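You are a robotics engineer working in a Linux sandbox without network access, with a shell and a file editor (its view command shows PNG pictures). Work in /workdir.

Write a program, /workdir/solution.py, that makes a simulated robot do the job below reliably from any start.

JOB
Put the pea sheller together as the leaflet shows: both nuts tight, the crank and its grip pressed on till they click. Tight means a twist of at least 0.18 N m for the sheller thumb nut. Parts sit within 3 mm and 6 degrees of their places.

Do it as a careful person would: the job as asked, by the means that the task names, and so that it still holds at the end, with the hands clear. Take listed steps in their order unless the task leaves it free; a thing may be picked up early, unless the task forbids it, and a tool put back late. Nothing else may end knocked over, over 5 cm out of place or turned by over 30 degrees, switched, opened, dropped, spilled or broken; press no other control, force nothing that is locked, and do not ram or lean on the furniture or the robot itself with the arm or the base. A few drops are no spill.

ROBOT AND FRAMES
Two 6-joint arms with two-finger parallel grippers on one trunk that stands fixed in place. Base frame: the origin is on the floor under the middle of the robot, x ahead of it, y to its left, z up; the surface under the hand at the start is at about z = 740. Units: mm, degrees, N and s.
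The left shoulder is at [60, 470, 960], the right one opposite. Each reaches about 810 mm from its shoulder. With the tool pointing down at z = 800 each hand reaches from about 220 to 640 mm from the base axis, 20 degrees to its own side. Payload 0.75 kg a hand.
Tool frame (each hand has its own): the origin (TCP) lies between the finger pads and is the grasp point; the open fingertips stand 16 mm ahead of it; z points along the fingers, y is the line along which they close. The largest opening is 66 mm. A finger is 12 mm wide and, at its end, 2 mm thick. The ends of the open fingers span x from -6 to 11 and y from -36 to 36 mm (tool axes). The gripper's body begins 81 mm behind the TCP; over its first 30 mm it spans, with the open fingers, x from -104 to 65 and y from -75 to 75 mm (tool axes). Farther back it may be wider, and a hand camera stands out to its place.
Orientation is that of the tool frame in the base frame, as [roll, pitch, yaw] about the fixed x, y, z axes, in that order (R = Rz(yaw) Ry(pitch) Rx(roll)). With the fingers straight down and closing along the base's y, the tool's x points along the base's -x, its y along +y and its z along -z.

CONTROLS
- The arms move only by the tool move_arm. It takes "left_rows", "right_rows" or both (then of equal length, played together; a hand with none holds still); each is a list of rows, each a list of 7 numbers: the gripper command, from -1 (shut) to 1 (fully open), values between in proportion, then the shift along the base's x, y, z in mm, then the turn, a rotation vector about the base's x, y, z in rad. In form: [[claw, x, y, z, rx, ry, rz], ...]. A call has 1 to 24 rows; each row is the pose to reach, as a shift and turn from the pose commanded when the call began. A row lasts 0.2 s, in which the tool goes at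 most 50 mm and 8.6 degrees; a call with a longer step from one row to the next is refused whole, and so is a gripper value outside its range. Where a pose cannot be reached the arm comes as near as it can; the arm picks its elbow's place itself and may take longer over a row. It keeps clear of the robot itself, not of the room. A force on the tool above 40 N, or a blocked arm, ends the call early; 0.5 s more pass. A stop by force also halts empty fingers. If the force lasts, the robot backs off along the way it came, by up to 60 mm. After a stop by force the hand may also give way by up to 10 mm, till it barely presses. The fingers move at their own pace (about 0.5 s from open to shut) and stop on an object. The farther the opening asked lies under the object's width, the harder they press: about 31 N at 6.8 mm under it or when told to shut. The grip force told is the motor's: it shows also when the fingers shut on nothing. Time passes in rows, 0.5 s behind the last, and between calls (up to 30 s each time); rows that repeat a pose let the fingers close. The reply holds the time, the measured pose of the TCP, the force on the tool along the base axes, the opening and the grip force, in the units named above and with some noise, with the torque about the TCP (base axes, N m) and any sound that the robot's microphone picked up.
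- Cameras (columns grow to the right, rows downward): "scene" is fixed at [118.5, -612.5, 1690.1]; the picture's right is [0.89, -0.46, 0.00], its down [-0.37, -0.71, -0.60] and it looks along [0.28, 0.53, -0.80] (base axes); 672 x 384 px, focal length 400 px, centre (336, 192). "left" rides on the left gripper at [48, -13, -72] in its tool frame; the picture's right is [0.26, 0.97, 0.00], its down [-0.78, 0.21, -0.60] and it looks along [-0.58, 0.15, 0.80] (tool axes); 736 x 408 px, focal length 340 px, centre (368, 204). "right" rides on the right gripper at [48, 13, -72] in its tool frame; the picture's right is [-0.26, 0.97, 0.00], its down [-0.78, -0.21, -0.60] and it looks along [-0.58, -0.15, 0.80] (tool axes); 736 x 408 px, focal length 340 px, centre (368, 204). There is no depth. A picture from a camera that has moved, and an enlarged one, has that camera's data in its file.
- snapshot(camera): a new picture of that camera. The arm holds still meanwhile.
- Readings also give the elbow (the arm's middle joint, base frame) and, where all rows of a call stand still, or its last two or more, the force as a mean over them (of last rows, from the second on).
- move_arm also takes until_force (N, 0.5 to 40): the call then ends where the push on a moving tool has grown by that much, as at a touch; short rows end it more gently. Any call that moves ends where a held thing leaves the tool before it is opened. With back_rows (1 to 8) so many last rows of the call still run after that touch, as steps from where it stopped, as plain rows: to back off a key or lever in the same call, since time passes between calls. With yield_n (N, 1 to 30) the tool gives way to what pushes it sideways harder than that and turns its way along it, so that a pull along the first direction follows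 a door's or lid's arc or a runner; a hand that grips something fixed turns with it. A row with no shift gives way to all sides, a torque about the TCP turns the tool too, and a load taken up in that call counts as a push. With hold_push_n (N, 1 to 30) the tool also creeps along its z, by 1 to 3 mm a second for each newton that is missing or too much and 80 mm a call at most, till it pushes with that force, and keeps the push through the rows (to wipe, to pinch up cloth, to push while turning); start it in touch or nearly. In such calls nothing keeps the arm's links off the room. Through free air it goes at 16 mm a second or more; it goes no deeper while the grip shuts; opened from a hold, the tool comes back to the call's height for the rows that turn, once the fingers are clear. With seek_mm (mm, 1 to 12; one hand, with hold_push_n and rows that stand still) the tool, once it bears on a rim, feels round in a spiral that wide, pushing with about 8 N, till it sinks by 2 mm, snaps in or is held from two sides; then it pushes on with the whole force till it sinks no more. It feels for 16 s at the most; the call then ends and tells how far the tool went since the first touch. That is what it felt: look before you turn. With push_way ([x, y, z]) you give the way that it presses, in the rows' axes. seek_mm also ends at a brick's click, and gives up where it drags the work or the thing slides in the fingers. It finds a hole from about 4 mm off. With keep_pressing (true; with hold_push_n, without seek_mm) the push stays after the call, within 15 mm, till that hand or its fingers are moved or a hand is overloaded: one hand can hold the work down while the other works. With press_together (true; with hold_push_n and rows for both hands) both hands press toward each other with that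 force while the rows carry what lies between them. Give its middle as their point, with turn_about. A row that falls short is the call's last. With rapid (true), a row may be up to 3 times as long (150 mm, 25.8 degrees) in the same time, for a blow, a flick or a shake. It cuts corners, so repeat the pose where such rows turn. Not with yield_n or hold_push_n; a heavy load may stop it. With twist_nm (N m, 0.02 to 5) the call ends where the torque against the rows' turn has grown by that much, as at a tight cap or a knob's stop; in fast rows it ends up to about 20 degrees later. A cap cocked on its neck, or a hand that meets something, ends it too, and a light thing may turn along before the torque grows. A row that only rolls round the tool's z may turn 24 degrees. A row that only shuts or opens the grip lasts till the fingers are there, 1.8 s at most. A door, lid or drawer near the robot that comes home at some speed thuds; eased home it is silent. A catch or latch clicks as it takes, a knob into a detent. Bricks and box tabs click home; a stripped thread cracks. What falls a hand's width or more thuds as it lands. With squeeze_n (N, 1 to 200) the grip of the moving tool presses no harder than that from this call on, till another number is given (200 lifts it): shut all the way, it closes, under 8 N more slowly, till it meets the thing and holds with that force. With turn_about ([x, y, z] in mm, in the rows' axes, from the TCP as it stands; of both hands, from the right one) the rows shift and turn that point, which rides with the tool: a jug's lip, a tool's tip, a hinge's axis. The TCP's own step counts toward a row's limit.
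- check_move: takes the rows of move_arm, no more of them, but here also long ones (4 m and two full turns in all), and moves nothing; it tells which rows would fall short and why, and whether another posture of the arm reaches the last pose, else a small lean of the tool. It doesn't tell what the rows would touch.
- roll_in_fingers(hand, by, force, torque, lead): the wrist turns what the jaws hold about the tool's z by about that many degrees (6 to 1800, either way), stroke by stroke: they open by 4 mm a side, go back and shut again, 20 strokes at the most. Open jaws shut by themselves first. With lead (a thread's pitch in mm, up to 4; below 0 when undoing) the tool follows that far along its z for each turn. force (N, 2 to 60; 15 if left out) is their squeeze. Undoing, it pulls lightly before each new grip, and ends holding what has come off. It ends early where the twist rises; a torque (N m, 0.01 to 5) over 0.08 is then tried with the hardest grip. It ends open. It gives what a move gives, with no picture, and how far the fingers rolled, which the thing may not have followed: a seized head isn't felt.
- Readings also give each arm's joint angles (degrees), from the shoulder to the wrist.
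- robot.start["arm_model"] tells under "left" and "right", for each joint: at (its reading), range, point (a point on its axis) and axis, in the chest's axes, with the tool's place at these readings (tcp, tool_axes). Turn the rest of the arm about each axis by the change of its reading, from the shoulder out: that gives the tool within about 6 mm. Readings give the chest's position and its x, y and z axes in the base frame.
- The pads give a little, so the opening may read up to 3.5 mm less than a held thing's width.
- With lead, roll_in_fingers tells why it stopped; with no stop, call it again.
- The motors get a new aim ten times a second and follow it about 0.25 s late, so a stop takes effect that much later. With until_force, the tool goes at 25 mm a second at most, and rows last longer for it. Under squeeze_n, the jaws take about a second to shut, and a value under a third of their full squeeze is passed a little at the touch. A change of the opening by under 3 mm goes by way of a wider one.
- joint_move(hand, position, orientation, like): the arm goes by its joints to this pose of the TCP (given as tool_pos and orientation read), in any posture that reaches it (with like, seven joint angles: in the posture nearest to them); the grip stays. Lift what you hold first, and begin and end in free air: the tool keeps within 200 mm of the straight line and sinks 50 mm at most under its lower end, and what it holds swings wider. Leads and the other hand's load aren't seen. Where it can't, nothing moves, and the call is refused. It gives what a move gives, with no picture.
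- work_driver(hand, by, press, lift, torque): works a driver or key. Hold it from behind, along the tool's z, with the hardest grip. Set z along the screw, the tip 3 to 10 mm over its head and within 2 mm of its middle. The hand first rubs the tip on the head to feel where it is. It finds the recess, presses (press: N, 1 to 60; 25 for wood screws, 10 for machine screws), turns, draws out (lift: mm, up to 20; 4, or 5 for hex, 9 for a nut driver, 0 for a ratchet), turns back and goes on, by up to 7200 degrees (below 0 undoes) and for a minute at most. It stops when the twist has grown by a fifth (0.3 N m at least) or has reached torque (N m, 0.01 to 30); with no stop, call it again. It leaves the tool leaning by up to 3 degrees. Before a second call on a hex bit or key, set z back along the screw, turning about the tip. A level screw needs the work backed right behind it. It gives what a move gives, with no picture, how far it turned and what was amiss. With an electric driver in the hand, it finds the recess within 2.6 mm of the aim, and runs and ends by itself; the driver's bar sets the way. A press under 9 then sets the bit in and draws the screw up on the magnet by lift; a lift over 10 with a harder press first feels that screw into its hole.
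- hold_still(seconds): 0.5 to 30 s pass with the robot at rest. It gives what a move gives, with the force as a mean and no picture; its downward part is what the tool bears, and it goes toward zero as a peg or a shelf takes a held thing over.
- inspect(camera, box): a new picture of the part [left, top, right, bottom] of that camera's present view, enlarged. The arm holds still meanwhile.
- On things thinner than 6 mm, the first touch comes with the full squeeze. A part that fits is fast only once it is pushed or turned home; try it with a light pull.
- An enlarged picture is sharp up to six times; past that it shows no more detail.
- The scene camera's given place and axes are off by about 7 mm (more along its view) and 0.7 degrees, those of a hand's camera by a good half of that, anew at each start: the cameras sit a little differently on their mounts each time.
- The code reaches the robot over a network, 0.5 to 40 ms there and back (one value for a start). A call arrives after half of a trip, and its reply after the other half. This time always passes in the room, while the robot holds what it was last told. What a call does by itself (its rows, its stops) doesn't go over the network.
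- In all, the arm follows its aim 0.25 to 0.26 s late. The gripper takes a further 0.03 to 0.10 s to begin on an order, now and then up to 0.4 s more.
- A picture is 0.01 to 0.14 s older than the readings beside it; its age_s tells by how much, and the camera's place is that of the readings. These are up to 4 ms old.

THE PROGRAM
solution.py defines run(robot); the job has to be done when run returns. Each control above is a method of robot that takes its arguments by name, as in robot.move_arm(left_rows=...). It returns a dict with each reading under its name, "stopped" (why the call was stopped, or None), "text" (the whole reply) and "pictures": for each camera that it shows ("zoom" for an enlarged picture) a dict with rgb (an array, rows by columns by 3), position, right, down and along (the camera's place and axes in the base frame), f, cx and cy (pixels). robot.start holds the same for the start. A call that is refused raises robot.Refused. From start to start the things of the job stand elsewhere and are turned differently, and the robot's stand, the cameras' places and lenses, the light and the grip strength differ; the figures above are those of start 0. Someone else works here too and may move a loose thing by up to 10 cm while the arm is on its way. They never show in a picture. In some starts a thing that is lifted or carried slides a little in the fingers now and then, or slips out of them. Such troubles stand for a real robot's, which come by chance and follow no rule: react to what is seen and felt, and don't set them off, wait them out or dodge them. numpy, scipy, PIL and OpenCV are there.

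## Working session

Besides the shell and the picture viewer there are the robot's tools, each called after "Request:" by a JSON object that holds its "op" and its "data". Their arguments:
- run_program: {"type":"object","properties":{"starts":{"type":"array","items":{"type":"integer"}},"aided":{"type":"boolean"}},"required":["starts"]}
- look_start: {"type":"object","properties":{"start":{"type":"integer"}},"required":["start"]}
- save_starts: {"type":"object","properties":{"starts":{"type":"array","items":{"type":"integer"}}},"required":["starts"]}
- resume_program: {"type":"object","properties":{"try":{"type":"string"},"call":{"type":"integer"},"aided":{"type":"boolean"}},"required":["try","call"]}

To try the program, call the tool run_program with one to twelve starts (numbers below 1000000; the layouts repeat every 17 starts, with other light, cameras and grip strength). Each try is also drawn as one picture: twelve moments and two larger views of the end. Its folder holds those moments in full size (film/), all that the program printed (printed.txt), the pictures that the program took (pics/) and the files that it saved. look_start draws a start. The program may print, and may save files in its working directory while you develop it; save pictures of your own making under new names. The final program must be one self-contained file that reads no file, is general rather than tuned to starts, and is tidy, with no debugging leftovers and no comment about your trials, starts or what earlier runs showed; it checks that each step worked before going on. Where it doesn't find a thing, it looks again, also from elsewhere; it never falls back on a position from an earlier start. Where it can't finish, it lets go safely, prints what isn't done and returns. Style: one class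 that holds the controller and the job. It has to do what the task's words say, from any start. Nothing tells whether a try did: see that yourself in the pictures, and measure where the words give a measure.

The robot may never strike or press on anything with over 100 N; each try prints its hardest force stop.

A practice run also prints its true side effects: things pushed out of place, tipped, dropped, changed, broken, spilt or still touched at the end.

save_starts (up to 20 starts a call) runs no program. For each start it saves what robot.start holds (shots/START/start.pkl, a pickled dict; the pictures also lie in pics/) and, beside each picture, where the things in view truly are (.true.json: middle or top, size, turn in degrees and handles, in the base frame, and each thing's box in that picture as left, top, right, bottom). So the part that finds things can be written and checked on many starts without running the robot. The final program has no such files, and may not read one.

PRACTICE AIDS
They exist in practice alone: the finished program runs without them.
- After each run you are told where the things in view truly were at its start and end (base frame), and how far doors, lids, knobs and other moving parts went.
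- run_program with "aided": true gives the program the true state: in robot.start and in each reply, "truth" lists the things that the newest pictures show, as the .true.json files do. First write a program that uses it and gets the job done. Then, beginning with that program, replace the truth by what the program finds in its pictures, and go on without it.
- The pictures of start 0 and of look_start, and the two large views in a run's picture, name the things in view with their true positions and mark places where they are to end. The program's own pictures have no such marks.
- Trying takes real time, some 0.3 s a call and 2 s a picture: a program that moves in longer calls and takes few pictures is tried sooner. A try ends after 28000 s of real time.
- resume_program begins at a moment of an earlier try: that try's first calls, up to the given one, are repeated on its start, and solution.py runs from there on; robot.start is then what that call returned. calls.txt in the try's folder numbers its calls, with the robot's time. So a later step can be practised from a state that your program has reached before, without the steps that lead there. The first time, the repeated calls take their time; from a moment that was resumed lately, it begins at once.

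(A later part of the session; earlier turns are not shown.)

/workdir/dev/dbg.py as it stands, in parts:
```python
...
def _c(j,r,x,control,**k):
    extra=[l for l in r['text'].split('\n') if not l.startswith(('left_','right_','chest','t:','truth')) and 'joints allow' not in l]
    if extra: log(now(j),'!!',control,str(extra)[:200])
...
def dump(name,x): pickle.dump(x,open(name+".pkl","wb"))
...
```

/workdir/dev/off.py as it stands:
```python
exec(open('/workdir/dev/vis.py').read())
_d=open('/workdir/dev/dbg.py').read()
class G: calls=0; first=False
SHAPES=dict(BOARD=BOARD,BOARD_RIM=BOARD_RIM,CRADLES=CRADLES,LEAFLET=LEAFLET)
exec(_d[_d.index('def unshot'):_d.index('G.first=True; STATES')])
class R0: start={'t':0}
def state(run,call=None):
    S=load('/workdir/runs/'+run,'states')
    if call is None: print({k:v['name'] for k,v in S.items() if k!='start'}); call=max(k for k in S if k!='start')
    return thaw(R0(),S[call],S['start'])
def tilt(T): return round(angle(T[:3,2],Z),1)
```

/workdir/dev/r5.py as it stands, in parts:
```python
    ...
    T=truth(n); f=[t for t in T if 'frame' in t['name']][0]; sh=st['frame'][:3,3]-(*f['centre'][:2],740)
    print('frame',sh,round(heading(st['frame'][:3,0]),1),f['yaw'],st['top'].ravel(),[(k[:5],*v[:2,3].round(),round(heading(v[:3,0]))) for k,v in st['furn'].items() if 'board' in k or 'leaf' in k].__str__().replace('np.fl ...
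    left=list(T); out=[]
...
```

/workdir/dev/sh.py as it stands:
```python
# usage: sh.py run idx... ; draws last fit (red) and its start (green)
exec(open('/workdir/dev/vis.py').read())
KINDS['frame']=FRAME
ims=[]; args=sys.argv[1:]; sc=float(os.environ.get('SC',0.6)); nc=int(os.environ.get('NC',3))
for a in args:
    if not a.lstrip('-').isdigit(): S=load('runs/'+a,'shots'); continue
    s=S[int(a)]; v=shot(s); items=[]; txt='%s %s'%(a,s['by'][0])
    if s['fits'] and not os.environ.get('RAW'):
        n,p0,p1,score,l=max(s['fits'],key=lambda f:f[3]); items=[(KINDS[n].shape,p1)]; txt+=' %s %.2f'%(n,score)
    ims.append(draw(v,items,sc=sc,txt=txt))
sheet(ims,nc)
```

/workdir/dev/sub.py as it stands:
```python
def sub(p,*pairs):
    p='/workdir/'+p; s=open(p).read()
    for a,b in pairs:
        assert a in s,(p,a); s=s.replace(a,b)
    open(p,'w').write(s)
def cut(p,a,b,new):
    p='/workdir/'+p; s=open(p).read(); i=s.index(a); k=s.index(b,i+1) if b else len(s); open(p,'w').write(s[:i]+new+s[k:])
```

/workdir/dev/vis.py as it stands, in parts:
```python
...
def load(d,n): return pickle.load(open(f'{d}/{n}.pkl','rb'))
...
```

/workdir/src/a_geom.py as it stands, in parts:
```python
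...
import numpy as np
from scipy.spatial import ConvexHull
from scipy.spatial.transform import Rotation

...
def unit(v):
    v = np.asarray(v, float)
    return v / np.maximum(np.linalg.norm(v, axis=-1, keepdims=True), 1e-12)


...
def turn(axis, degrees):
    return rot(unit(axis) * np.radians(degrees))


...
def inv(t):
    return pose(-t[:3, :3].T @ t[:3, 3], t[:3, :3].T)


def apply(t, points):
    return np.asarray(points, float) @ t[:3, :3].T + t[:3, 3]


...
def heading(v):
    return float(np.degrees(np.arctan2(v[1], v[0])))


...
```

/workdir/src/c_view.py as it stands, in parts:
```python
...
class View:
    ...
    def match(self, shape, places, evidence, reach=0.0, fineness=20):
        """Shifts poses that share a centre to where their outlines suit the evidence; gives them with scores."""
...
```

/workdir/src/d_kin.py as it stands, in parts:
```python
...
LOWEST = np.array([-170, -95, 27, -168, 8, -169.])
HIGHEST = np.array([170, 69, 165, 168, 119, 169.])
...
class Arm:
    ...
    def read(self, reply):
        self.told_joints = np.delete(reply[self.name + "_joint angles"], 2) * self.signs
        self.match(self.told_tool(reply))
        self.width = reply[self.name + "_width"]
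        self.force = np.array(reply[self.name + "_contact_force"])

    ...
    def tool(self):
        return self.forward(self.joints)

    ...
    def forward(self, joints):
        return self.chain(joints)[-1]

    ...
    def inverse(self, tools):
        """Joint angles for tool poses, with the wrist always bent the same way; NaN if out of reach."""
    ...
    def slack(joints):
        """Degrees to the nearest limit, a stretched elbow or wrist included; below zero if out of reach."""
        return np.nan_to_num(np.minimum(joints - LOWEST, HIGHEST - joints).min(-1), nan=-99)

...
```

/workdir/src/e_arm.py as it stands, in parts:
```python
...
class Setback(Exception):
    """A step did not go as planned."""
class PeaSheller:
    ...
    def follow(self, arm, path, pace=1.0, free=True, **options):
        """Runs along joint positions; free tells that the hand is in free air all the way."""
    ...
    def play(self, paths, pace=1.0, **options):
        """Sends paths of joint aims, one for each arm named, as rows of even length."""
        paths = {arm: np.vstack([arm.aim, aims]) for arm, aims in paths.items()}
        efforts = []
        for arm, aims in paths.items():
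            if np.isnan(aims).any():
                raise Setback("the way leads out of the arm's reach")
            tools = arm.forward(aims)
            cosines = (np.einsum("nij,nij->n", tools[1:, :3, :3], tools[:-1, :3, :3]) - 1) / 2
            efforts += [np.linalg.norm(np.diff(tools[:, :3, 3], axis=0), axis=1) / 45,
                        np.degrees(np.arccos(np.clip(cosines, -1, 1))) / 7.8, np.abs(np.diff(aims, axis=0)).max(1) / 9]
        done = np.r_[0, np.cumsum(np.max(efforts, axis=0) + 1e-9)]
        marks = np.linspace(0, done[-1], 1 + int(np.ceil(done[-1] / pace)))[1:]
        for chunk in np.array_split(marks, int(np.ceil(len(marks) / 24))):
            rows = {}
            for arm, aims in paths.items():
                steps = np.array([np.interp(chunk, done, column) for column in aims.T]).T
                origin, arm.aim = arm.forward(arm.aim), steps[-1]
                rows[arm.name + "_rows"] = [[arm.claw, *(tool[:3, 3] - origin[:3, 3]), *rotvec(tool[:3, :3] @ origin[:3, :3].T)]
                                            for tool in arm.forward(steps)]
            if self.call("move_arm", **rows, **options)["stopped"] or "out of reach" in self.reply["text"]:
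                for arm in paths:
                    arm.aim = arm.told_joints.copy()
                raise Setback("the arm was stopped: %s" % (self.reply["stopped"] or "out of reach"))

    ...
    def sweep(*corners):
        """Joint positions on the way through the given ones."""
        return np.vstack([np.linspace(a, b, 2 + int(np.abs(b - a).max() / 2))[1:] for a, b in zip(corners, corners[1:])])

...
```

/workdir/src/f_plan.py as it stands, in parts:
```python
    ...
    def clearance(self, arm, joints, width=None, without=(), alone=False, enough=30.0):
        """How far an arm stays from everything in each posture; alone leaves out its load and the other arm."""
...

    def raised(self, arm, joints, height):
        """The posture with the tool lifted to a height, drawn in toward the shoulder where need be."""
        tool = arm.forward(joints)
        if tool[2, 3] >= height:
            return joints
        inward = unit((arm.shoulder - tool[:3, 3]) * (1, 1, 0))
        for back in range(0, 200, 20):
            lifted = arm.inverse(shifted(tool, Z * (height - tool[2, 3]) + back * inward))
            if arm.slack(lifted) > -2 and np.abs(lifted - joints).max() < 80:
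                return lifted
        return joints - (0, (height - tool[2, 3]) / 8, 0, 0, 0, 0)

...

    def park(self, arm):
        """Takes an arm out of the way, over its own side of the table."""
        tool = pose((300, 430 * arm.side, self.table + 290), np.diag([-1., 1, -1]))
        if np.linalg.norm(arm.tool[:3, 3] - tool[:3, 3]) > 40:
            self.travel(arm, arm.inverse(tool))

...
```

```bash
cd /workdir && cat > /tmp/t.py <<'EOF'
exec(open('/workdir/dev/off.py').read())
import re
cases=[]
for n in (18,19,21,22,24,25,27,31):
    for l in open(f'runs/027_start{n}/o.txt'):
        if 'ROUTE' in l:
            l=l.replace('np.float64','').replace('(','').replace(')','')
            m=re.match(r'\[(\d+) .*ROUTE (\w+) (\[.*?\]) (\[.*?\])',l); cases.append((n,int(m[1]),m[2],np.array(eval(m[4]))))
pickle.dump(cases,open('/tmp/routes.pkl','wb'))
seen=set()
for n,call,h,goal in cases:
    if (n,h) in seen: continue
    seen.add((n,h))
    j=state(f'027_start{n}',call); arm=j.arms[h=='right']; start=arm.joints
    print(n,call,h,arm.load and arm.load.kind.name,arm.tool[:3,3],arm.forward(goal)[:3,3])
    for hh in (120,220,350):
        c=[start,j.raised(arm,start,j.table+hh),j.raised(arm,goal,j.table+hh),goal]; path=j.sweep(*c)
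        cl=j.clearance(arm,path); k=cl.argmin()
        print('   ',hh,len(path),k,cl[k].round(1),arm.forward(path[k])[:3,3],'alone',j.clearance(arm,path[k],alone=True),'raised goal',arm.forward(c[2])[:3,3], 'table',(apply(arm.forward(path[k])@arm.hold,arm.load.shape.corners)[:,2].min()-j.table).round(1) if arm.load else '')
EOF
python3 /tmp/t.py
```

```text
18 608 right pod guide [ 556.76 -134.51  812.13] [333.42 -17.29 800.74]
    120 74 72 -2.3 [333.58 -16.45 815.83] alone [10.13] raised goal [333.42 -17.29 860.56] table 45.0
    220 78 75 -2.5 [334.58 -12.15 832.98] alone [6.8] raised goal [333.42 -17.29 960.56] table 61.9
    350 90 88 -2.7 [334.9  -12.2  814.25] alone [7.04] raised goal [ 333.42  -17.29 1090.56] table 43.2
19 332 right yellow hull catcher [ 496.88 -248.09  810.24] [476.21   3.53 802.45]
    120 33 25 -1.7 [468.2  -20.99 860.2 ] alone [27.11] raised goal [463.   -11.49 859.82] table 89.3
    220 42 33 -2.0 [457.53 -17.88 929.57] alone [30.] raised goal [449.8  -26.51 959.82] table 158.7
    350 52 44 -1.0 [459.83 -15.69 934.85] alone [30.] raised goal [ 410.19  -71.58 1089.82] table 163.8
21 204 right white pea catcher [ 388.66 -102.48  798.12] [253.28  93.01 801.4 ]
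    120 68 42 -5.8 [307.78  25.54 861.57] alone [-3.9] raised goal [246.79  74.1  859.99] table 91.5
    220 80 76 8.4 [250.94  86.17 850.27] alone [30.] raised goal [240.3   55.18 959.99] table 80.3
    350 100 96 8.3 [250.98  86.3  858.91] alone [30.] raised goal [ 220.84   -1.58 1089.99] table 88.9
22 671 right pod guide [ 564.38 -230.34  806.39] [313.64 -75.14 800.25]
    120 41 37 8.0 [314.16 -74.35 836.  ] alone [30.] raised goal [313.64 -75.14 860.03] table 65.7
    220 58 54 4.4 [316.51 -70.77 835.99] alone [30.] raised goal [313.64 -75.14 960.03] table 65.7
    350 79 74 -1.2 [321.81 -62.65 841.43] alone [30.] raised goal [ 313.64  -75.14 1090.03] table 71.1
24 261 right yellow hull catcher [ 443.42 -252.41  810.2 ] [291.23 -14.68 800.66]
    120 25 14 -5.4 [365.32 -89.51 860.62] alone [-5.25] raised goal [291.23 -14.68 859.84] table 91.2
    220 41 34 7.4 [294.44  -8.3  879.17] alone [30.] raised goal [291.23 -14.68 959.84] table 109.9
    350 67 57 -2.0 [299.53   1.77 902.89] alone [30.] raised goal [ 282.2   -32.52 1089.84] table 133.7
24 821 left thumb nut [386.44 100.75 790.81] [352.   -76.76 937.12]
    120 104 62 -5.7 [352.54  11.74 858.29] alone [-5.65] raised goal [352.   -76.76 937.12] table 91.9
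    220 126 57 -2.4 [369.68  45.98 927.72] alone [9.35] raised goal [352.   -76.76 960.06] table 162.1
    350 160 7 -2.5 [397.76  75.87 884.35] alone [1.97] raised goal [ 342.6   -59.11 1090.06] table 127.7
25 310 right white pea catcher [ 487.81 -366.97  808.32] [289.97   7.19 800.34]
    120 79 59 -5.8 [364.95 -56.97 861.2 ] alone [-5.75] raised goal [289.97   7.19 860.19] table 92.3
    220 97 89 7.1 [293.12  13.71 885.5 ] alone [30.] raised goal [289.97   7.19 960.19] table 116.6
    350 119 111 5.3 [293.98  15.49 888.09] alone [30.] raised goal [ 272.56  -28.83 1090.19] table 119.2
27 1180 left crank [ 403.53 -150.16  801.59] [368.39 212.36 826.69]
    120 57 14 -23.5 [432.99 -41.09 831.08] alone [-23.5] raised goal [368.39 212.36 860.17] table 50.8
    220 69 44 4.7 [396.89 166.9  954.83] alone [30.] raised goal [368.39 212.36 960.17] table 140.0
    350 87 81 -2.0 [380.64 199.09 876.19] alone [30.] raised goal [ 368.39  212.36 1090.17] table 61.0
31 281 right yellow hull catcher [461.23 -96.15 812.75] [318.77  44.77 802.79]
    120 18 9 -5.8 [378.77  -0.03 860.59] alone [2.22] raised goal [318.77  44.77 860.32] table 89.2
    220 31 25 8.7 [322.61  50.27 881.75] alone [26.88] raised goal [318.77  44.77 960.32] table 110.0
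    350 53 45 1.4 [328.8   58.52 900.5 ] alone [22.71] raised goal [ 309.8    26.9  1090.32] table 127.6
31 967 left crank [375.15 -44.51 803.45] [370.71 230.71 821.41]
    120 71 29 -20.6 [361.43 114.02 806.02] alone [-20.56] raised goal [370.71 230.71 860.28] table -1.5
    220 78 27 -5.6 [392.37  86.33 919.73] alone [-2.25] raised goal [370.71 230.71 960.28] table 119.7
    350 90 84 -1.4 [383.82 218.   868.76] alone [30.] raised goal [ 370.71  230.71 1090.28] table 59.4
```

```bash
cd /workdir && cat > /tmp/ed3.py <<'EOF'
exec(open('/workdir/dev/sub.py').read())
cut('src/f_plan.py','    def raised(','    def park(','''    def rise(self, arm, joints, drift):
        """Joint positions that lift the tool with a drift to the side, drawn in toward the shoulder where need be."""
        tool = arm.forward(joints)
        ups, backs = np.arange(10, self.table + 360 - tool[2, 3], 10), np.arange(0, 200, 4)
        tools = np.tile(tool, (len(ups), len(backs), 1, 1))
        tools[..., :3, 3] += np.outer(ups, Z + drift)[:, None] + np.outer(backs, unit((arm.shoulder - tool[:3, 3]) * (1, 1, 0)))
        path = [joints]
        for options in arm.inverse(tools):
            allowed = (arm.slack(options) > min(arm.slack(joints), 0) - 2) & (np.abs(options - path[-1]).max(1) < 12)
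            path.append(options[allowed.argmax()] if allowed.any() else path[-1] - (0, 1.2, 0, 0, 0, 0))
        return np.array(path)

    def route(self, arm, goal, wanted=18.0):
        """Joint positions on a clear way to a posture, lifting the hand as far as that needs, and their clearances."""
        ends = np.array([arm.joints, goal])
        if np.isnan(goal).any():
            raise Setback("the arm doesn't reach there")
        at_ends, random = self.clearance(arm, ends), np.random.default_rng(0)

        def first_clear(paths):
            best = (-np.inf, None, None)
            for path in paths:
                distances = np.linalg.norm(arm.forward(path)[:, None, :3, 3] - arm.forward(ends)[:, :3, 3], axis=2)
                clearances = self.clearance(arm, path, enough=wanted + 1)
                spare = (clearances - np.minimum((at_ends - 1.5 + 0.06 * distances).min(1), wanted)).min()
                best = max(best, (spare, path, clearances), key=lambda entry: entry[0])
                if spare >= 0:
                    break
            return best

        def ways():
            yield self.sweep(*ends)
            drifts = [0 * X] + [turn(Z, a) @ X * slope for slope in (0.3, 0.8) for a in range(0, 360, 45)]
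            rises = [first_clear(self.rise(arm, joints, drift) for drift in drifts)[1] for joints in ends]
            for k, height in enumerate([70, 120, 170, 220, 280, 350, *random.uniform(150, 350, 16)]):
                up, down = (rise[:1 + np.count_nonzero(arm.forward(rise[1:])[:, 2, 3] < self.table + height)] for rise in rises)
                middle = (up[-1] + down[-1]) / 2 + (k > 5) * random.normal((0, -10, 0, 0, 0, 0), (15, 15, 15, 20, 20, 20))
                yield np.vstack([up[1:], self.sweep(up[-1], np.clip(middle, LOWEST, HIGHEST), down[-1]), down[-2::-1]])

        _, path, clearances = first_clear(ways())
        if clearances.min() < min(4, at_ends.min() - 2.5):
            raise Setback("no clear way for the arm")
        return path, clearances

    def travel(self, arm, goal, pace=1.0):
        """Takes an arm to a posture, more slowly where it passes close to something."""
        path, clearances = self.route(arm, goal)
        self.follow(arm, path, np.clip(minimum_filter1d(clearances, 5) / 18, 0.3, pace))

''')
sub('src/a_geom.py',('from scipy.spatial import ConvexHull\n','from scipy.ndimage import minimum_filter1d\nfrom scipy.spatial import ConvexHull\n'))
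sub('src/e_arm.py',('''        done = np.r_[0, np.cumsum(np.max(efforts, axis=0) + 1e-9)]
        marks = np.linspace(0, done[-1], 1 + int(np.ceil(done[-1] / pace)))[1:]
''','''        done = np.r_[0, np.cumsum(np.max(efforts, axis=0) / pace + 1e-9)]
        marks = np.linspace(0, done[-1], 1 + int(np.ceil(done[-1])))[1:]
'''))
EOF
python3 /tmp/ed3.py; cat > /tmp/t.py <<'EOF'
exec(open('/workdir/dev/off.py').read())
cases=pickle.load(open('/tmp/routes.pkl','rb')); cnt={}
for n,call,h,goal in cases:
    cnt[n,h]=cnt.get((n,h),0)+1
    if cnt[n,h]>2: continue
    j=state(f'027_start{n}',call); arm=j.arms[h=='right']; t=time.time()
    try: p,c=j.route(arm,goal); print(n,call,len(p),c.min().round(1),j.clearance(arm,[arm.joints,goal]),np.abs(np.diff(p,axis=0)).max().round(1),np.abs(p[-1]-goal).max(),'top',arm.forward(p)[:,2,3].max().round(),round(time.time()-t,1))
    except Setback as s: print(n,call,s,time.time()-t)
EOF
python3 /tmp/t.py; for n in 22 25 27; do grep -v "   sight" runs/027_start$n/o.txt | grep -B4 "SETBACK the arm was" | cut -c1-260; echo; done
```

```text
18 608 79 6.9 [18.78 10.61] 2.4 0.0 top 852.0 5.3
19 332 53 7.2 [17.5   7.21] 1.9 0.0 top 956.0 0.9
21 204 91 13.4 [21.96 13.69] 3.3 0.0 top 960.0 4.7
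21 226 99 13.5 [24.56 13.66] 3.3 0.0 top 959.0 4.9
22 671 44 19.0 [21.08 22.95] 2.3 0.0 top 857.0 1.1
22 699 45 17.7 [28.22 18.09] 2.0 0.0 top 853.0 3.1
24 261 69 13.5 [30.   13.68] 1.9 0.0 top 1011.0 3.6
24 287 194 13.6 [30.   13.69] 2.0 0.0 top 1020.0 7.7
24 821 132 8.6 [14.45 15.02] 2.2 0.0 top 1017.0 5.1
25 310 96 12.9 [18.06 13.68] 2.0 0.0 top 958.0 4.7
27 1180 84 10.9 [17.96 10.95] 4.0 0.0 top 1017.0 0.7
31 281 57 10.1 [27.35 10.13] 1.8 0.0 top 1013.0 0.7
31 967 88 11.1 [25.28 11.14] 2.8 0.0 top 1013.0 0.9
31 993 98 11.2 [24.04 11.19] 4.6 0.0 top 1084.0 1.0
[198 259s] gauge 0.64 214 d [ 0.1 -0.5  0.1  0.4 -0.   0.7] w 25.8 v 108
[200 261s] gauge 0.66 217 d [-0.4  0.4 -0.2 -0.   0.1  0.1] w 25.8 v 109
[201 262s]   settle True [-1.2 -1.  -0. ] [ 0.   0.4 -0.3] n 0
[226 294s] !! move_arm ['stops so far: 1, the hardest at 40 N', 'stopped in row 2 (right hand): the force on the tool passed its limit at 40 N (the readings are from after the stop); the commanded pose is now the measured o
[226 294s] SETBACK the arm was stopped: stopped in row 2 (right hand): the force on the tool passed its limit at 40 N (the readings are from after the stop); the commanded pose is now the measured one v 111 ['site_frame', 'tow', 'reach_in', 'settle', 'follow',

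[901 1222s] roll back -152.18 [-82.5  26.  166.7]
[905 1227s] !! move_arm ['stops so far: 1, the hardest at 40 N', 'stopped in row 1 (left hand): the force on the tool passed its limit at 40 N (the readings are from after the stop); the commanded pose is now the measured on
[906 1228s] !! move_arm ['stops so far: 1, the hardest at 40 N']
[907 1230s] !! move_arm ['stops so far: 1, the hardest at 40 N']
[907 1230s] SETBACK the arm was stopped: stopped in row 1 (left hand): the force on the tool passed its limit at 40 N (the readings are from after the stop); the commanded pose is now the measured one v 273 ['install', 'tighten', 'settle', 'follow', 'play']

[375 404s]   settle True [-0.1  0.4  1.1] [ 0.2 -0.3 -0.1] n 3
[382 426s] feed False [ 2.1 -1.1  6. ] [-0.1  0.7  0.1] calls 7
[385 427s] gauge 0.69 310 d [ 0.   2.8  0.4  0.9 -0.2 -0.2] w 2.0 v 244
[390 433s] !! move_arm ['right hand out of reach, approached as far as the arm can: row 4 (row 4: joint 2 at its end (1 is at the shoulder); short by 11.0 mm and 1.0 degrees)']
[390 433s] SETBACK the arm was stopped: out of reach v 244 ['install', 'fit_part', 'mount', 'insert', 'settle', 'follow', 'play']
```

```bash
cd /workdir && grep -v "   sight" runs/027_start25/o.txt | grep -B14 "SETBACK the arm was" | cut -c1-200 | head -12; echo; grep -v "   sight" runs/027_start17/o.txt | grep -B22 -A14 "SETBACK the fingers didn't close on the thumb" | cut -c1-170; cat > /tmp/t.py <<'EOF'
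exec(open('/workdir/dev/off.py').read())
M=load('runs/027_start22','moves'); j=state('027_start22',226)
print(j.frame[:3,3],heading(j.frame[:3,0]))
for m in M:
    if 205<m['call']<227:
        a=j.arms[m['h']=='right']; print(m['call'],m['h'],m['free'],'q',m['q1'].round(1),'aim-q',(m['a1']+m['off']-m['q1']).round(1),'at',apply(inv(j.frame),a.forward(m['q1'])[:3,3]).round(1),'F',m['force'])
EOF
python3 /tmp/t.py
```

```text
[861 1160s] feed True [-0.5 -0.1  6.2] [ 0.1 -0.  -0.1] calls 3
[874 1175s] roll 310 False J6 154.1 at [-63.1  19.2 173.7] tilt 0.7 F [-3.4  4.7 -4. ] M [-0.22, 0.0, 0.06] w 25.8 32.3
[876 1179s] roll back -154.65 [-64.4  19.6 171. ]
[879 1184s] roll 310 False J6 154.2 at [-63.1  19.1 174.2] tilt 1.0 F [-1.3  1.5 -0.3] M [-0.14, -0.05, 0.05] w 25.8 32.7
[881 1189s] roll back -154.11 [-65.1  19.2 168.7]
[885 1195s] roll 309 False J6 154.92 at [-63.   20.  170.5] tilt 0.8 F [-1.4  1.7  3.1] M [0.04, 0.05, 0.04] w 25.2 32.9
[887 1199s] roll back -153.92 [-64.3  17.6 165.5]
[890 1204s] roll 309 False J6 154.61 at [-63.8  19.5 174.3] tilt 0.6 F [ -1.9   0.7 -10.6] M [-0.16, -0.14, 0.07] w 25.3 33.2
[894 1211s] roll back -154.84 [-60.7  18.6 177.8]
[899 1218s] roll 310 False J6 154.35 at [-63.8  18.6 171.4] tilt 0.2 F [-3.2  4.6 -3.8] M [-0.17, 0.02, 0.07] w 25.7 33.4
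[901 1222s] roll back -152.18 [-82.5  26.  166.7]
[905 1227s] !! move_arm ['stops so far: 1, the hardest at 40 N', 'stopped in row 1 (left hand): the force on the tool passed its limit at 40 N (the readings are from after the stop); the commanded pos

[692 883s]   settle True [ 0.9  0.2 -1.1] [ 0.2 -0.1 -0.2] n 0
[700 897s] prepare thumb nut left at [357.1 219.6 762.5] moved [1.7 4.3 0.5] tilt 92.2 m 0.7 w 26.6 way [-0.7  0.  -0.7] spot None v 233
[709 906s] pick width 25.3 fit 0.67 260.4 [-0.3 -2.1 -0.4] hold-nom [-0.   0.2  0.   0.1 -0.   0.8]
[710 906s] gauge 0.72 202 d [ 0.  -0.7  0.1 -0.5  0.1  1.2] w 25.3 v 235
[714 917s] gauge 0.84 198 d [ 0.2  2.8  0.4 -0.6  0.1  0.8] w 25.3 v 237
[721 924s]   settle True [ 0.8  0.8 -0.2] [ 0.2 -0.4  0. ] n 6
[723 926s] feed True [-0.9  0.4  5.7] [-0.1  0.1  0.1] calls 2
[739 951s] roll 310 False J6 154.22 at [-65.1  18.9 174.1] tilt 0.4 F [ 2.1  1.6 -0.4] M [-0.01, -0.01, 0.02] w 25.9 33.5
[741 956s] roll back -154.34 [-64.8  20.8 175.3]
[744 961s] roll 309 False J6 154.33 at [-64.2  18.6 172.9] tilt 0.8 F [-3.1 -6.9  1.8] M [-0.06, -0.07, 0.05] w 25.3 33.0
[746 965s] roll back -154.69 [-62.5  20.2 171.5]
[749 970s] roll 310 False J6 154.45 at [-64.7  18.8 172.3] tilt 1.1 F [-0.7 -6.4 -5. ] M [0.04, -0.06, 0.01] w 25.0 33.3
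[751 974s] roll back -154.2 [-61.6  21.4 175.5]
[756 982s] roll 309 False J6 154.39 at [-65.3  18.5 171.3] tilt 0.5 F [ 2.1  0.8 -3.4] M [-0.15, 0.08, -0.01] w 25.3 32.8
[758 986s] roll back -154.45 [-62.7  19.7 179.5]
[763 992s] roll 309 False J6 154.47 at [-65.   18.6 171.1] tilt 0.4 F [-1.5 -5.3  0.9] M [0.06, 0.06, 0.03] w 25.2 33.3
[765 996s] roll back -154.44 [-63.8  22.  168.5]
[768 1002s] roll 309 False J6 154.72 at [-65.4  18.3 170.1] tilt 0.3 F [ 0.9 -3.9 -0.2] M [-0.15, 0.28, 0.02] w 25.0 32.9
[770 1006s] roll back -154.74 [-61.9  20.8 172.9]
[773 1011s] roll 310 False J6 154.27 at [-64.7  18.3 167. ] tilt 0.1 F [-1.3 -5.2  2.9] M [0.02, 0.14, 0.05] w 25.8 33.3
[775 1015s] roll back -154.07 [-83.   -0.6 164.1]
[779 1019s]   settle False [14.1 21.1  0.6] [ 1.9 -0.  -2.1] n 4
[783 1023s] SETBACK the fingers didn't close on the thumb nut as they should v 238 ['install', 'tighten']
===== [783 1023s] setback cpu 188 wall 1877
[800 1051s] SETBACK the frame isn't where it was v 245 ['install', 'tighten', 'check_frame']
===== [800 1051s] setback cpu 192 wall 1908
[817 1079s] SETBACK the frame isn't where it was v 252 ['install', 'tighten', 'check_frame']
===== [817 1079s] setback cpu 195 wall 1938
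[834 1107s] SETBACK the frame isn't where it was v 259 ['install', 'tighten', 'check_frame']
===== [834 1107s] setback cpu 198 wall 1967
[851 1134s] SETBACK the frame isn't where it was v 266 ['install', 'tighten', 'check_frame']
===== [851 1134s] setback cpu 202 wall 1997
[868 1162s] SETBACK the frame isn't where it was v 273 ['install', 'tighten', 'check_frame']
===== [868 1162s] setback cpu 205 wall 2023
[877 1179s] SETBACK the frame isn't where it was v 276 ['install', 'tighten', 'check_frame']
===== [877 1179s] setback cpu 206 wall 2040
[889 1196s] !! move_arm ['stopped in row 6 (left hand): the torque grew by the amount asked; the commanded pose is now the measured one']
[511.14   1.29 740.  ] -77.94435364556453
207 left True q [-53.   31.5  87.5  25.3  38.1 -49.5] aim-q [-0.2  0.7 -0.6  0.6  0.3 -0.6] at [-73.1 -62.  125.7] F [ 0.8 -0.7  2.4]
209 left True q [-52.6  34.7  85.5  26.6  37.1 -50.5] aim-q [ 0.1  0.3 -1.   0.5  0.  -0.7] at [-67.9 -53.4 108.5] F [-2.9  3.3  1.2]
210 left True q [-52.5  34.6  85.5  26.8  37.  -51. ] aim-q [-0.1 -1.  -0.7  0.7  0.5 -0.8] at [-68.  -52.3 109.2] F [-1.1  1.  -0.3]
211 left False q [-51.9  37.5  84.2  27.4  35.3 -51. ] aim-q [ 0.1  0.6 -1.6  0.2  0.3 -0.4] at [-63.8 -45.2  91.5] F [-3.6  3.2  1.8]
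212 left True q [-51.6  37.6  84.   26.7  34.4 -50.6] aim-q [-0.1 -1.2 -0.5  0.5  0.3 -0.5] at [-61.6 -43.7  91.6] F [ 1.9 -3.1 -0.2]
214 right True q [ 39.2  31.4  88.7  18.8  34.  -33.5] aim-q [ 0.5  0.3 -1.2 -0.6 -0.5  0.7] at [ 81.3 -60.9 119.2] F [-3.  -3.1  0.6]
216 right True q [ 40.   34.5  85.9  18.5  32.7 -33.4] aim-q [ 0.2 -0.1 -0.8 -0.5 -0.5  0.5] at [ 69.5 -51.4 108. ] F [-3.3 -2.9  1.9]
217 right True q [ 40.   34.1  85.7  18.2  32.7 -33.4] aim-q [ 0.2 -2.6 -0.3 -1.3 -0.2  1.5] at [ 69.4 -49.5 113.1] F [ 2.1  1.7 -2.8]
218 right True q [ 40.   33.9  85.7  17.   33.3 -32.2] aim-q [ 0.2 -1.1 -0.4 -1.2  0.1  1.4] at [ 71.8 -50.5 113.1] F [ 0.3  1.1 -0.3]
219 right True q [ 40.   34.4  85.8  16.9  33.2 -31.5] aim-q [ 0.2 -0.1 -0.5 -0.7 -0.1  0.7] at [ 72.3 -51.1 108.3] F [-2.7 -1.4  0.9]
220 right True q [ 40.   34.4  85.8  17.6  32.9 -32.5] aim-q [ 0.2 -1.4 -0.5 -0.8 -0.6  0.9] at [ 71.1 -50.6 108.8] F [ 0.9  0.8 -1.7]
221 right False q [ 40.   37.3  83.8  19.   31.7 -33.9] aim-q [ 0.5  0.4 -1.  -0.8 -0.7  1.1] at [ 65.  -43.3  94.2] F [-14.1 -14.2   7.9]
222 right True q [ 40.3  37.1  84.7  18.7  30.2 -33.1] aim-q [ 0.4 -1.2 -0.1 -0.5 -0.9  0.3] at [ 64.9 -43.4  93.9] F [-4.5 -5.4  6.9]
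223 right True q [ 40.1  37.1  84.7  19.3  30.1 -33.8] aim-q [ 0.4  1.7 -0.5 -0.2 -1.   0.1] at [ 65.  -43.   93.7] F [-18.9 -17.6  18.8]
224 right True q [ 39.9  37.1  84.7  20.5  30.1 -34.8] aim-q [ 0.6  2.  -0.4 -0.4 -1.1  0.2] at [ 65.  -42.7  93.6] F [-21.5 -22.7  22. ]
225 right True q [ 40.1  37.   85.2  20.3  29.4 -35. ] aim-q [ 0.9  0.7  0.2 -0.3 -1.7  0. ] at [ 64.8 -43.   93.6] F [-11.5 -15.7  19.5]
```

```bash
cd /workdir && for n in 20 23 22 19; do grep -v "   sight" runs/027_start$n/o.txt | awk '/=====.*cream roller/{c++} c==1{print} /misfit cream/{if(c==1) exit}' | cut -c1-150; done; cat > /tmp/t.py <<'EOF'
exec(open('/workdir/dev/off.py').read())
F=[]
for n in (17,18,19,21,22,24,25,26,27,31):
    M=load(f'runs/027_start{n}','moves'); f=np.array([np.linalg.norm(m['force']) for m in M if m['free']]); print(n,len(f),np.percentile(f,[50,90,99,100]).round(1))
S=load('runs/027_start17','states'); print([ (k,v['range']) if isinstance(v,dict) and 'range' in v else k for k,v in S['start']['arm_model']['left'].items()] if isinstance(S['start']['arm_model']['left'],dict) else '')
print([x['range'] for x in S['start']['arm_model']['left']['joints']])
EOF
python3 /tmp/t.py
```

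```text
===== [564 755s] cream roller cpu 244 wall 1521
[567 762s] prepare cream roller left at [544.3 391.2 766.6] moved [-3.3 -1.   0.5] tilt 89.6 m 0.73 w 30 way [-1.  0. -0.] spot None v 211
[577 772s] pick width 29.3 fit 0.73 536.0 [-0.3 -0.2 -0.8] hold-nom [-0.  -0.2 -0.  -0.3  0.  -0.6]
[578 772s] gauge 0.64 498 d [-0.  -0.4  0.2 -0.6 -0.   1.5] w 29.3 v 213
[582 782s] gauge 0.69 498 d [ 0.   0.2  0.1 -0.1 -0.   0.1] w 29.3 v 215
[589 788s]   settle True [-0.1 -0.6 -1.4] [0.3 0.  0.1] n 6
[596 804s] feed False [0.7 1.9 9.2] [-0.8 -0.7 -0.5] calls 7
[599 806s] gauge 0.7 498 d [-0.  -0.  -0.1 -0.1  0.   0.1] w 29.3 v 217
[602 810s]   settle True [-0.5  0.2 -0.7] [0.  0.1 0. ] n 2
[609 824s] feed False [2.3 1.1 9.4] [-0.6 -0.6  0. ] calls 7
[612 826s] gauge 0.7 497 d [ 0.  -1.6 -0.1  0.  -0.  -0. ] w 29.3 v 219
[614 829s]   settle True [-0.3  0.2 -0.2] [ 0.2  0.2 -0. ] n 1
[621 844s] feed True [ 2.3 -0.   4.3] [-0.6 -0.4  0.2] calls 7
[627 849s] misfit cream roller 0.6 716 [ 0.  -7.1  0.  -7.8 -0.   0.8] TRUE [4.  1.1 4.5] yaw 28 tilt 97  v 221
===== [455 587s] cream roller cpu 186 wall 1227
[458 593s] prepare cream roller left at [551.8 285.6 765.9] moved [-1.4 -1.2 -0.4] tilt 90.2 m 0.75 w 30 way [-1.  0. -0.] spot None v 191
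[471 609s] pick width 29.2 fit 0.8 443.0 [-0.2 -0.  -0.7] hold-nom [ 0.   0.1  0.  -0.6 -0.   0.4]
[472 609s] gauge 0.7 432 d [-0.   0.1 -0.   0.   0.2  1.9] w 29.2 v 193
[475 614s] gauge 0.72 430 d [-0.   0.  -0.  -0.2  0.   0.3] w 29.2 v 195
[482 622s]   settle True [-1.1 -0.  -0.6] [-0.1 -0.1 -0.1] n 6
[488 636s] feed True [-0.7  0.9  4.1] [ 0.2  0.3 -0.4] calls 6
[494 641s] misfit cream roller 0.78 633 [ 0.4  5.  -0.1 -5.1  0.2 -2.2] TRUE [-2.   0.   4.5] yaw -180 tilt 97  v 197
===== [463 640s] cream roller cpu 168 wall 1241
[464 645s] !! move_arm ['stops so far: 1, the hardest at 40 N']
[465 647s] !! move_arm ['stops so far: 1, the hardest at 40 N']
[466 647s] prepare cream roller left at [497.3 341.7 766.1] moved [ 0.9  0.1 -0.4] tilt 90.3 m 0.72 w 30 way [-1.  0. -0.] spot None v 159
[467 649s] !! move_arm ['stops so far: 1, the hardest at 40 N']
[468 650s] !! move_arm ['stops so far: 1, the hardest at 40 N']
[470 651s] !! move_arm ['stops so far: 1, the hardest at 40 N']
[471 652s] !! move_arm ['stops so far: 1, the hardest at 40 N']
[472 653s] !! move_arm ['stops so far: 1, the hardest at 40 N']
[473 654s] !! move_arm ['stops so far: 1, the hardest at 40 N']
[474 655s] !! move_arm ['stops so far: 1, the hardest at 40 N']
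[474 655s] pick width 29.3 fit 0.7 538.0 [ 0.2 -0.4 -0.4] hold-nom [-0.   0.1  0.   1.1  0.  -0.7]
[475 655s] gauge 0.63 482 d [ 0.  -0.3 -0.1  0.1  0.1  1. ] w 29.3 v 161
[476 661s] !! move_arm ['stops so far: 1, the hardest at 40 N']
[477 666s] !! move_arm ['stops so far: 1, the hardest at 40 N']
[479 666s] gauge 0.67 485 d [ 0.  -0.1 -0.3  0.2 -0.   1.9] w 29.3 v 163
[480 668s] !! move_arm ['stops so far: 1, the hardest at 40 N']
[480 668s]   settle True [0.4 0.  0. ] [ 0.2  0.2 -0.3] n 0
[481 669s] !! move_arm ['stops so far: 1, the hardest at 40 N']
[482 669s] !! move_arm ['stops so far: 1, the hardest at 40 N']
[483 670s] !! move_arm ['stops so far: 1, the hardest at 40 N']
[484 671s] !! move_arm ['stops so far: 1, the hardest at 40 N']
[485 674s] !! move_arm ['stops so far: 1, the hardest at 40 N']
[485 674s] feed True [0.8 0.7 2.7] [-0.1 -0.3  0.4] calls 5
[486 674s] !! move_arm ['stops so far: 1, the hardest at 40 N']
[487 675s] !! move_arm ['stops so far: 1, the hardest at 40 N']
[488 677s] !! move_arm ['stops so far: 1, the hardest at 40 N']
[489 678s] !! move_arm ['stops so far: 1, the hardest at 40 N']
[491 678s] misfit cream roller 0.7 693 [ 0.3 -2.4 -0.  -4.4  0.5  0.3] TRUE [1.  1.  2.5] yaw 48 tilt 94  v 165
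===== [505 657s] cream roller cpu 198 wall 1327
[508 664s] prepare cream roller left at [546.5 296.3 766.3] moved [-2.3  0.7  0.3] tilt 90.1 m 0.77 w 30 way [-1.   0.  -0.3] spot None v 226
[518 674s] pick width 29.1 fit 0.78 477.0 [-0.  -0.  -0.6] hold-nom [ 0.   0.5 -0.   0.4 -0.   0.1]
[519 674s] gauge 0.65 464 d [ 0.  -0.2 -0.1 -0.8  0.1  0.6] w 29.1 v 228
[522 679s] gauge 0.71 460 d [ 0.   0.4 -0.1 -0.  -0.  -0. ] w 29.1 v 230
[527 685s]   settle True [-0.3  0.2  0.3] [ 0.   0.2 -0. ] n 4
[535 706s] feed False [0.7 1.9 8.1] [0.6 0.4 0.4] calls 8
[538 707s] gauge 0.73 460 d [ 0.  -0.3 -0.2 -0.  -0.  -0.1] w 29.3 v 232
[545 715s]   settle True [-0.7  0.2  0.1] [ 0.  -0.1 -0.2] n 6
[548 718s] feed True [-0.   0.1  0.1] [ 0.  -0.2  0.1] calls 3
[554 723s] misfit cream roller 0.7 703 [-0.1 -0.8 -0.   0.1  0.3  0. ] TRUE [0.  0.  0.5] yaw 105 tilt 90  v 234
17 424 [ 4.   7.4 10.5 21.8]
18 316 [ 3.3  6.5  9.2 13.7]
19 368 [ 4.4  8.4 11.4 12.9]
21 157 [2.7 6.7 8.9 9.4]
22 366 [ 3.6  8.1 12.2 38.2]
24 465 [ 3.3  6.5 10.  13.5]
25 410 [ 3.1  7.4 10.4 33.5]
26 410 [ 3.6  8.2 12.7 21.1]
27 450 [ 3.9  7.8 10.4 11.5]
31 474 [ 3.2  7.1 11.8 22.6]
['at', 'range', 'point', 'axis', 'slides', 'tcp', 'tool_axes']Traceback (most recent call last):
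  File "/tmp/t.py", line 6, in <module>
    print([x['range'] for x in S['start']['arm_model']['left']['joints']])
                               ~~~~~~~~~~~~~~~~~~~~~~~~~~~~~~~^^^^^^^^^^
KeyError: 'joints'
```

```bash
cd /workdir && sed -i "s/and 'joints allow' not in l\]/and 'joints allow' not in l and 'stops so far' not in l]/" dev/dbg.py; grep -v "   sight" runs/027_start18/o.txt | grep -A12 "ROUTE" | cut -c1-170 | tail -11; grep -v "   sight\|stops so far" runs/027_start22/o.txt | grep -B16 -A6 -m1 "SETBACK the fingers didn't close on the thumb" | cut -c1-170; python3 - <<'EOF'
import pickle
S=pickle.load(open('/workdir/runs/027_start17/states.pkl','rb')); print(S['start']['arm_model']['left']['range'],S['start']['arm_model']['right']['range'])
EOF
```

```text
[608 743s] SETBACK no clear way for the arm v 196 ['install', 'fit_part', 'put_down', 'bring', 'travel', 'route', 'route']
===== [608 743s] setback cpu 166 wall 1470
[609 743s] gauge 0.7 784 d [-0.1  0.  -0.  -0.2 -0.1  0.4] w 49.3 v 197
[610 743s] gauge 0.7 782 d [-0.  -0.   0.  -0.  -0.   0.1] w 49.3 v 198
[612 755s] gauge 0.67 784 d [-0.   0.1 -0.  -0.   0.   0.1] w 49.3 v 199
[615 759s]   settle True [-1.  -0.4  0.3] [-0.5  0.   0.2] n 2
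[625 773s] prepare pod guide right at [ 555.8 -144.8  765. ] moved [ 2.7 -4.7 -0.5] tilt 1.3 m 0.69 w 50 way [ 0.   0.3 -1. ] spot [ 377.2 -109.3  749.6] v 201
[636 786s] pick width 49.2 fit 0.38 849.0 [0. 0. 0.] hold-nom [ 0.   0.4  0.  -1.4  0.  -0.1]
[637 786s] gauge 0.61 799 d [-0.6  1.5  0.3  3.6 -0.5 -1.2] w 49.2 v 203
[639 791s] gauge 0.72 797 d [ 0.  -0.3 -0.1 -0.  -0.1  0.1] w 49.2 v 204
[640 793s]   settle True [-0.6  1.4 -0.8] [-0.4 -0.4  0.3] n 0
[835 1148s] roll back -154.23 [-60.6  19.8 171. ]
[839 1154s] roll 309 False J6 153.92 at [-64.6  21.1 169.3] tilt 0.5 F [ 4.4 -4.5 -3.3] M [0.4, -0.11, 0.05] w 24.6 33.1
[842 1158s] roll back -154.33 [-63.2  19.4 169. ]
[844 1161s] roll 310 True J6 -108.55 at [-58.6  12.7 169. ] tilt 1.1 F [ 1.8 -5.3  0.2] M [0.08, 0.34, -0.1] w 23.0 32.9
[849 1165s] roll back -154.58 [-63.9  22.  172.9]
[854 1171s] roll 60 True J6 -125.05 at [-59.8  15.6 167.6] tilt 1.1 F [-3.   2.4 -2. ] M [-0.27, -0.28, -0.22] w 24.3 33.6
[860 1175s] misfit thumb nut 0.64 259 [ 0.3  2.9 -0.   0.2 -0.3  0.1] TRUE [0.  0.  0.8] yaw -40 tilt 0  v 240
===== [860 1175s] thumb nut cpu 257 wall 2120
[863 1180s] prepare thumb nut left at [435.8 298.9 757.2] moved [-3.7 -1.2 -1. ] tilt 2.7 m 0.79 w 26.6 way [ 0.  0. -1.] spot None v 241
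[870 1188s] pick width 25.6 fit 0.6 262.8 [ 0.7  0.  -0.2] hold-nom [ 0.  -0.2  0.   0.1  0.   0.5]
[871 1188s] gauge 0.75 217 d [-0.4  2.8  0.  -0.3  0.2  0.1] w 25.6 v 243
[874 1194s] gauge 0.75 217 d [-0.  -0.   0.   0.1 -0.  -0.1] w 25.6 v 245
[877 1198s]   settle True [-0.1 -0.6  0.4] [-0.2  0.5  0.1] n 2
[879 1200s] feed True [-0.  -0.2  5.7] [-0.3 -0.2  0.1] calls 2
[900 1225s] roll 310 False J6 153.77 at [ 61.9  21.5 186.2] tilt 1.4 F [ 3.1 -5.7  5.2] M [0.12, 0.08, 0.03] w 25.2 33.2
[904 1231s] roll back -153.79 [ 60.8  20.5 165. ]
[910 1237s] SETBACK the fingers didn't close on the thumb nut as they should v 246 ['install', 'tighten']
===== [910 1237s] setback cpu 262 wall 2220
[922 1254s] SETBACK the fingers didn't close on the thumb nut as they should v 248 ['install', 'tighten']
===== [922 1254s] setback cpu 263 wall 2246
[936 1273s] SETBACK the fingers didn't close on the thumb nut as they should v 250 ['install', 'tighten']
===== [936 1273s] setback cpu 264 wall 2272
[949 1291s] SETBACK the fingers didn't close on the thumb nut as they should v 252 ['install', 'tighten']
[[-175.0, 175.0], [-104.0, 70.0], [0.0, 0.0], [2.0, 178.0], [-175.0, 175.0], [-105.0, 126.0], [-175.0, 175.0]] [[-175.0, 175.0], [-104.0, 70.0], [0.0, 0.0], [2.0, 178.0], [-175.0, 175.0], [-105.0, 126.0], [-175.0, 175.0]]
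```

```bash
cd /workdir && cat > /tmp/t.py <<'EOF'
exec(open('/workdir/dev/off.py').read())
M=load('runs/027_start22','moves'); j=state('027_start22',910)
print(j.frame[:3,3],heading(j.frame[:3,0]))
for m in M:
    if 882<m['call']<908:
        a=j.arms[m['h']=='right']; print(m['call'],m['h'],m['free'],'q',m['q1'].round(1),'aim-q',(m['a1']+m['off']-m['q1']).round(1),'sag',m['sag'][1:3].round(1),'at',apply(inv(j.frame),a.forward(m['q1'])[:3,3]).round(1),'F',m['force'])
EOF
python3 /tmp/t.py; for n in 19 24 25 26 27 31; do echo $n; grep " roll " runs/027_start$n/o.txt | grep -v back | sed 's/  */ /g; s/\[ /[/g; s/ \]/]/g' | awk '{printf "%s%s z%s M%s | ", $4, substr($5,1,1), $11, $(NF-3)} END{print ""}' | tr -d ']'; done; SC=0.5 NC=4 python3 dev/sh.py 027_start18 205 206 207 208 209 210 211 212
```

```text
[346.41  99.67 740.  ] -90.00344656303557
885 left True q [ -55.1   36.3   59.1    1.3   82.9 -155.3] aim-q [ 0.  -0.5  0.2 -0.8  0.2  1.3] sag [-1.6  3.8] at [ 61.7  20.4 197.4] F [ 0.5 -2.2  1.5]
887 left True q [ -54.9   36.3   58.    -0.    84.6 -155. ] aim-q [ 0.3  0.6 -0.8 -0.7  0.6  1.4] sag [-0.7  0.6] at [ 61.3  17.5 203.1] F [-4.4  5.8 -1.5]
888 left True q [ -54.7   36.9   57.9   -0.    84.  -155. ] aim-q [ 0.3  0.8 -0.1 -0.6  0.3  1.3] sag [ 0.6 -0.2] at [ 62.4  20.3 198.8] F [ 0.4 -0.8  2.7]
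889 left True q [ -54.7   37.4   58.1   -0.1   84.8 -155.1] aim-q [ 0.2  0.5 -0.4 -0.6  0.4  1.4] sag [ 0.7 -0.2] at [ 59.5  18.3 193.2] F [-4.6  4.8 -0.5]
890 left True q [ -54.6   37.5   56.6   -0.    85.1 -155. ] aim-q [ 0.2 -1.  -0.1 -0.7 -0.2  1.3] sag [ 0.5 -0.6] at [ 62.7  21.3 199.1] F [-1.5  1.9 -0.9]
891 left True q [ -54.6   37.5   56.9   -0.    85.  -155. ] aim-q [ 0.2 -2.   0.8 -0.6 -0.2  1.3] sag [-0.7  0.1] at [ 62.4  21.1 198.7] F [ 4.  -5.9  1.3]
892 left True q [ -54.6   37.5   57.5    0.2   85.  -155.1] aim-q [ 0.2 -2.1  0.6 -0.8 -0.   1.3] sag [-0.7  0.4] at [ 60.1  19.9 195.2] F [ 5.1 -6.7 -0.6]
893 left False q [ -54.7   37.4   60.5    0.    81.5 -155. ] aim-q [ 0.2  0.1  0.2 -0.8 -0.1  1.5] sag [-0.7  0.3] at [ 60.6  19.4 180.1] F [ 1.2 -1.9  1.8]
894 left True q [ -54.6   37.5   62.    -0.1   79.8 -155. ] aim-q [ 0.1 -2.1  0.1 -0.6  0.1  1.2] sag [-0.7  0.3] at [ 59.8  19.1 171.7] F [ 5.1 -7.7  0.1]
895 left True q [ -54.6   37.4   61.2    0.    80.7 -155. ] aim-q [ 0.1 -2.  -0.2 -0.7  0.   1.4] sag [-0.7 -0.1] at [ 60.3  19.4 177. ] F [-0.8  0.5 -3. ]
896 left True q [ -54.6   37.4   61.1   -0.    80.3 -155. ] aim-q [ 0.1 -2.   0.9 -0.6 -0.6  1.3] sag [-0.7  0.1] at [ 61.8  20.5 177.3] F [ 4.3 -5.9  1.2]
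897 left True q [ -54.7   37.3   62.2   -0.    79.5 -155. ] aim-q [ 0.1 -2.   0.4 -0.6 -0.   1.3] sag [-0.7  0.5] at [ 60.5  19.3 172.3] F [ 5.  -7.   0.7]
898 left True q [ -54.7   37.3   61.6   -0.    80.3 -155. ] aim-q [ 0.1 -2.  -0.1 -0.6  0.   1.3] sag [-0.7  0.1] at [ 60.3  19.1 175.6] F [-0.2  0.7 -2.3]
902 left True q [-55.   37.7  59.7   0.8  82.3 153.6] aim-q [ 0.2  0.   0.5 -1.2 -0.7  1.7] sag [-0.7  0.2] at [ 61.3  19.3 181.8] F [-4.3  6.5 -0.6]
903 left True q [-55.   38.4  59.2   0.9  82.3 153.7] aim-q [ 0.3  0.1  1.1 -1.4 -1.3  1.9] sag [-0.1  0.7] at [ 62.2  20.  178.1] F [-0.4  0.4  2.4]
905 left True q [ -54.7   37.6   61.2   -0.5   80.6 -153.7] aim-q [ 0.1 -2.2  0.6 -0.5 -0.2  1.6] sag [0.  1.3] at [ 61.5  17.7 174.4] F [ 4.9 -6.9  0.3]
906 left True q [ -54.7   37.6   61.7   -0.2   79.9 -153.3] aim-q [ 0.2 -0.9 -0.  -0.2  0.2  1.4] sag [0.4 0.4] at [ 61.6  18.8 172.7] F [ 0.3 -1.9 -1.2]
19
310F z175.6 M0.09 | 310F z173.8 M0.05 | 310F z172.8 M0.06 | 309F z171.6 M0.04 | 309F z182.5 M0.02 | 310F z168.9 M0.03 | 309F z172.6 M0.03 | 309T z168.9 M-0.22 | 60F z169.4 M0.2 | 310T z167.8 M-0.24 | 60T z169.3 M-0.19 | 310F z172.4 M0.01 | 310F z174.2 M0.02 | 309F z173.9 M0.01 | 310F z172.4 M0.03 | 309F z171.3 M0.02 | 310F z169.7 M0.03 | 310F z168.5 M-0.02 | 310T z170.2 M-0.39 | 60T z167.6 M-0.35 | 
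24
310F z172.4 M0.02 | 310F z172.4 M0.03 | 309F z172.4 M-0.03 | 310F z169.9 M0.05 | 309F z168.9 M0.04 | 310F z169.5 M0.07 | 310F z166.8 M0.03 | 310T z169.2 M-0.21 | 60T z169.3 M-0.14 | 310F z181. M-0.01 | 309F z175. M0.06 | 309F z173.4 M0.06 | 309F z172.4 M0.04 | 309F z169.1 M-0.01 | 309F z169.4 M0.03 | 310F z169.5 M0.03 | 309F z169.6 M0.06 | 309T z166.6 M-0.37 | 60T z165.9 M-0.12 | 
25
310F z173.7 M0.06 | 310F z174.2 M0.05 | 309F z170.5 M0.04 | 309F z174.3 M0.07 | 310F z171.4 M0.07 | 310F z175.5 M0.02 | 307F z176.6 M0.01 | 310T z176.7 M0.0 | 60T z173.4 M-0.11 | 310F z173.3 M0.02 | 309F z170.1 M0.04 | 309F z172.3 M0.03 | 309F z170.6 M0.01 | 310F z169.9 M0.0 | 310F z171.3 M0.01 | 309F z168.8 M0.02 | 310T z167.1 M-0.4 | 60T z167.5 M-0.13 | 
26
310F z173.2 M0.01 | 309F z173.9 M0.09 | 309F z171.4 M0.04 | 308F z173.9 M0.06 | 309F z169. M0.07 | 308F z171.7 M0.06 | 309F z171.9 M0.05 | 308T z169.5 M-0.11 | 60T z168.8 M-0.24 | 310F z174.6 M-0.02 | 309F z174.4 M0.03 | 309F z175.8 M-0.02 | 308F z169.7 M-0.01 | 308F z173.5 M0.01 | 309F z175.7 M-0.01 | 309F z170.2 M0.02 | 308T z167.2 M-0.25 | 60T z169. M-0.06 | 
27
310F z173.6 M0.06 | 309F z173.5 M-0.02 | 310F z171.7 M0.04 | 309F z172.3 M0.05 | 309F z171.9 M0.03 | 309F z171.1 M0.05 | 309F z169.3 M0.04 | 309T z166.6 M-0.27 | 60T z167.5 M-0.22 | 310F z171.8 M0.02 | 307F z173.8 M0.02 | 308F z174.8 M0.03 | 309F z173.6 M0.03 | 307F z166.8 M0.01 | 307F z170.9 M0.0 | 308F z169.2 M0.01 | 307T z169. M-0.3 | 60T z169.3 M-0.25 | 
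31
310F z173.6 M0.02 | 309F z173.6 M0.04 | 310F z171.9 M0.04 | 309F z167.1 M0.05 | 309F z169.2 M0.05 | 310F z172.2 M0.05 | 309F z168. M0.03 | 309T z167.9 M-0.22 | 60T z168.9 M-0.09 | 310F z172. M0.07 | 307F z173.6 M0.04 | 308F z172.7 M0.0 | 308F z175.8 M0.06 | 308F z171.3 M0.06 | 309F z171.9 M0.06 | 308F z171.5 M0.06 | 309T z171.2 M-0.13 | 60T z168.8 M-0.1 | 
```

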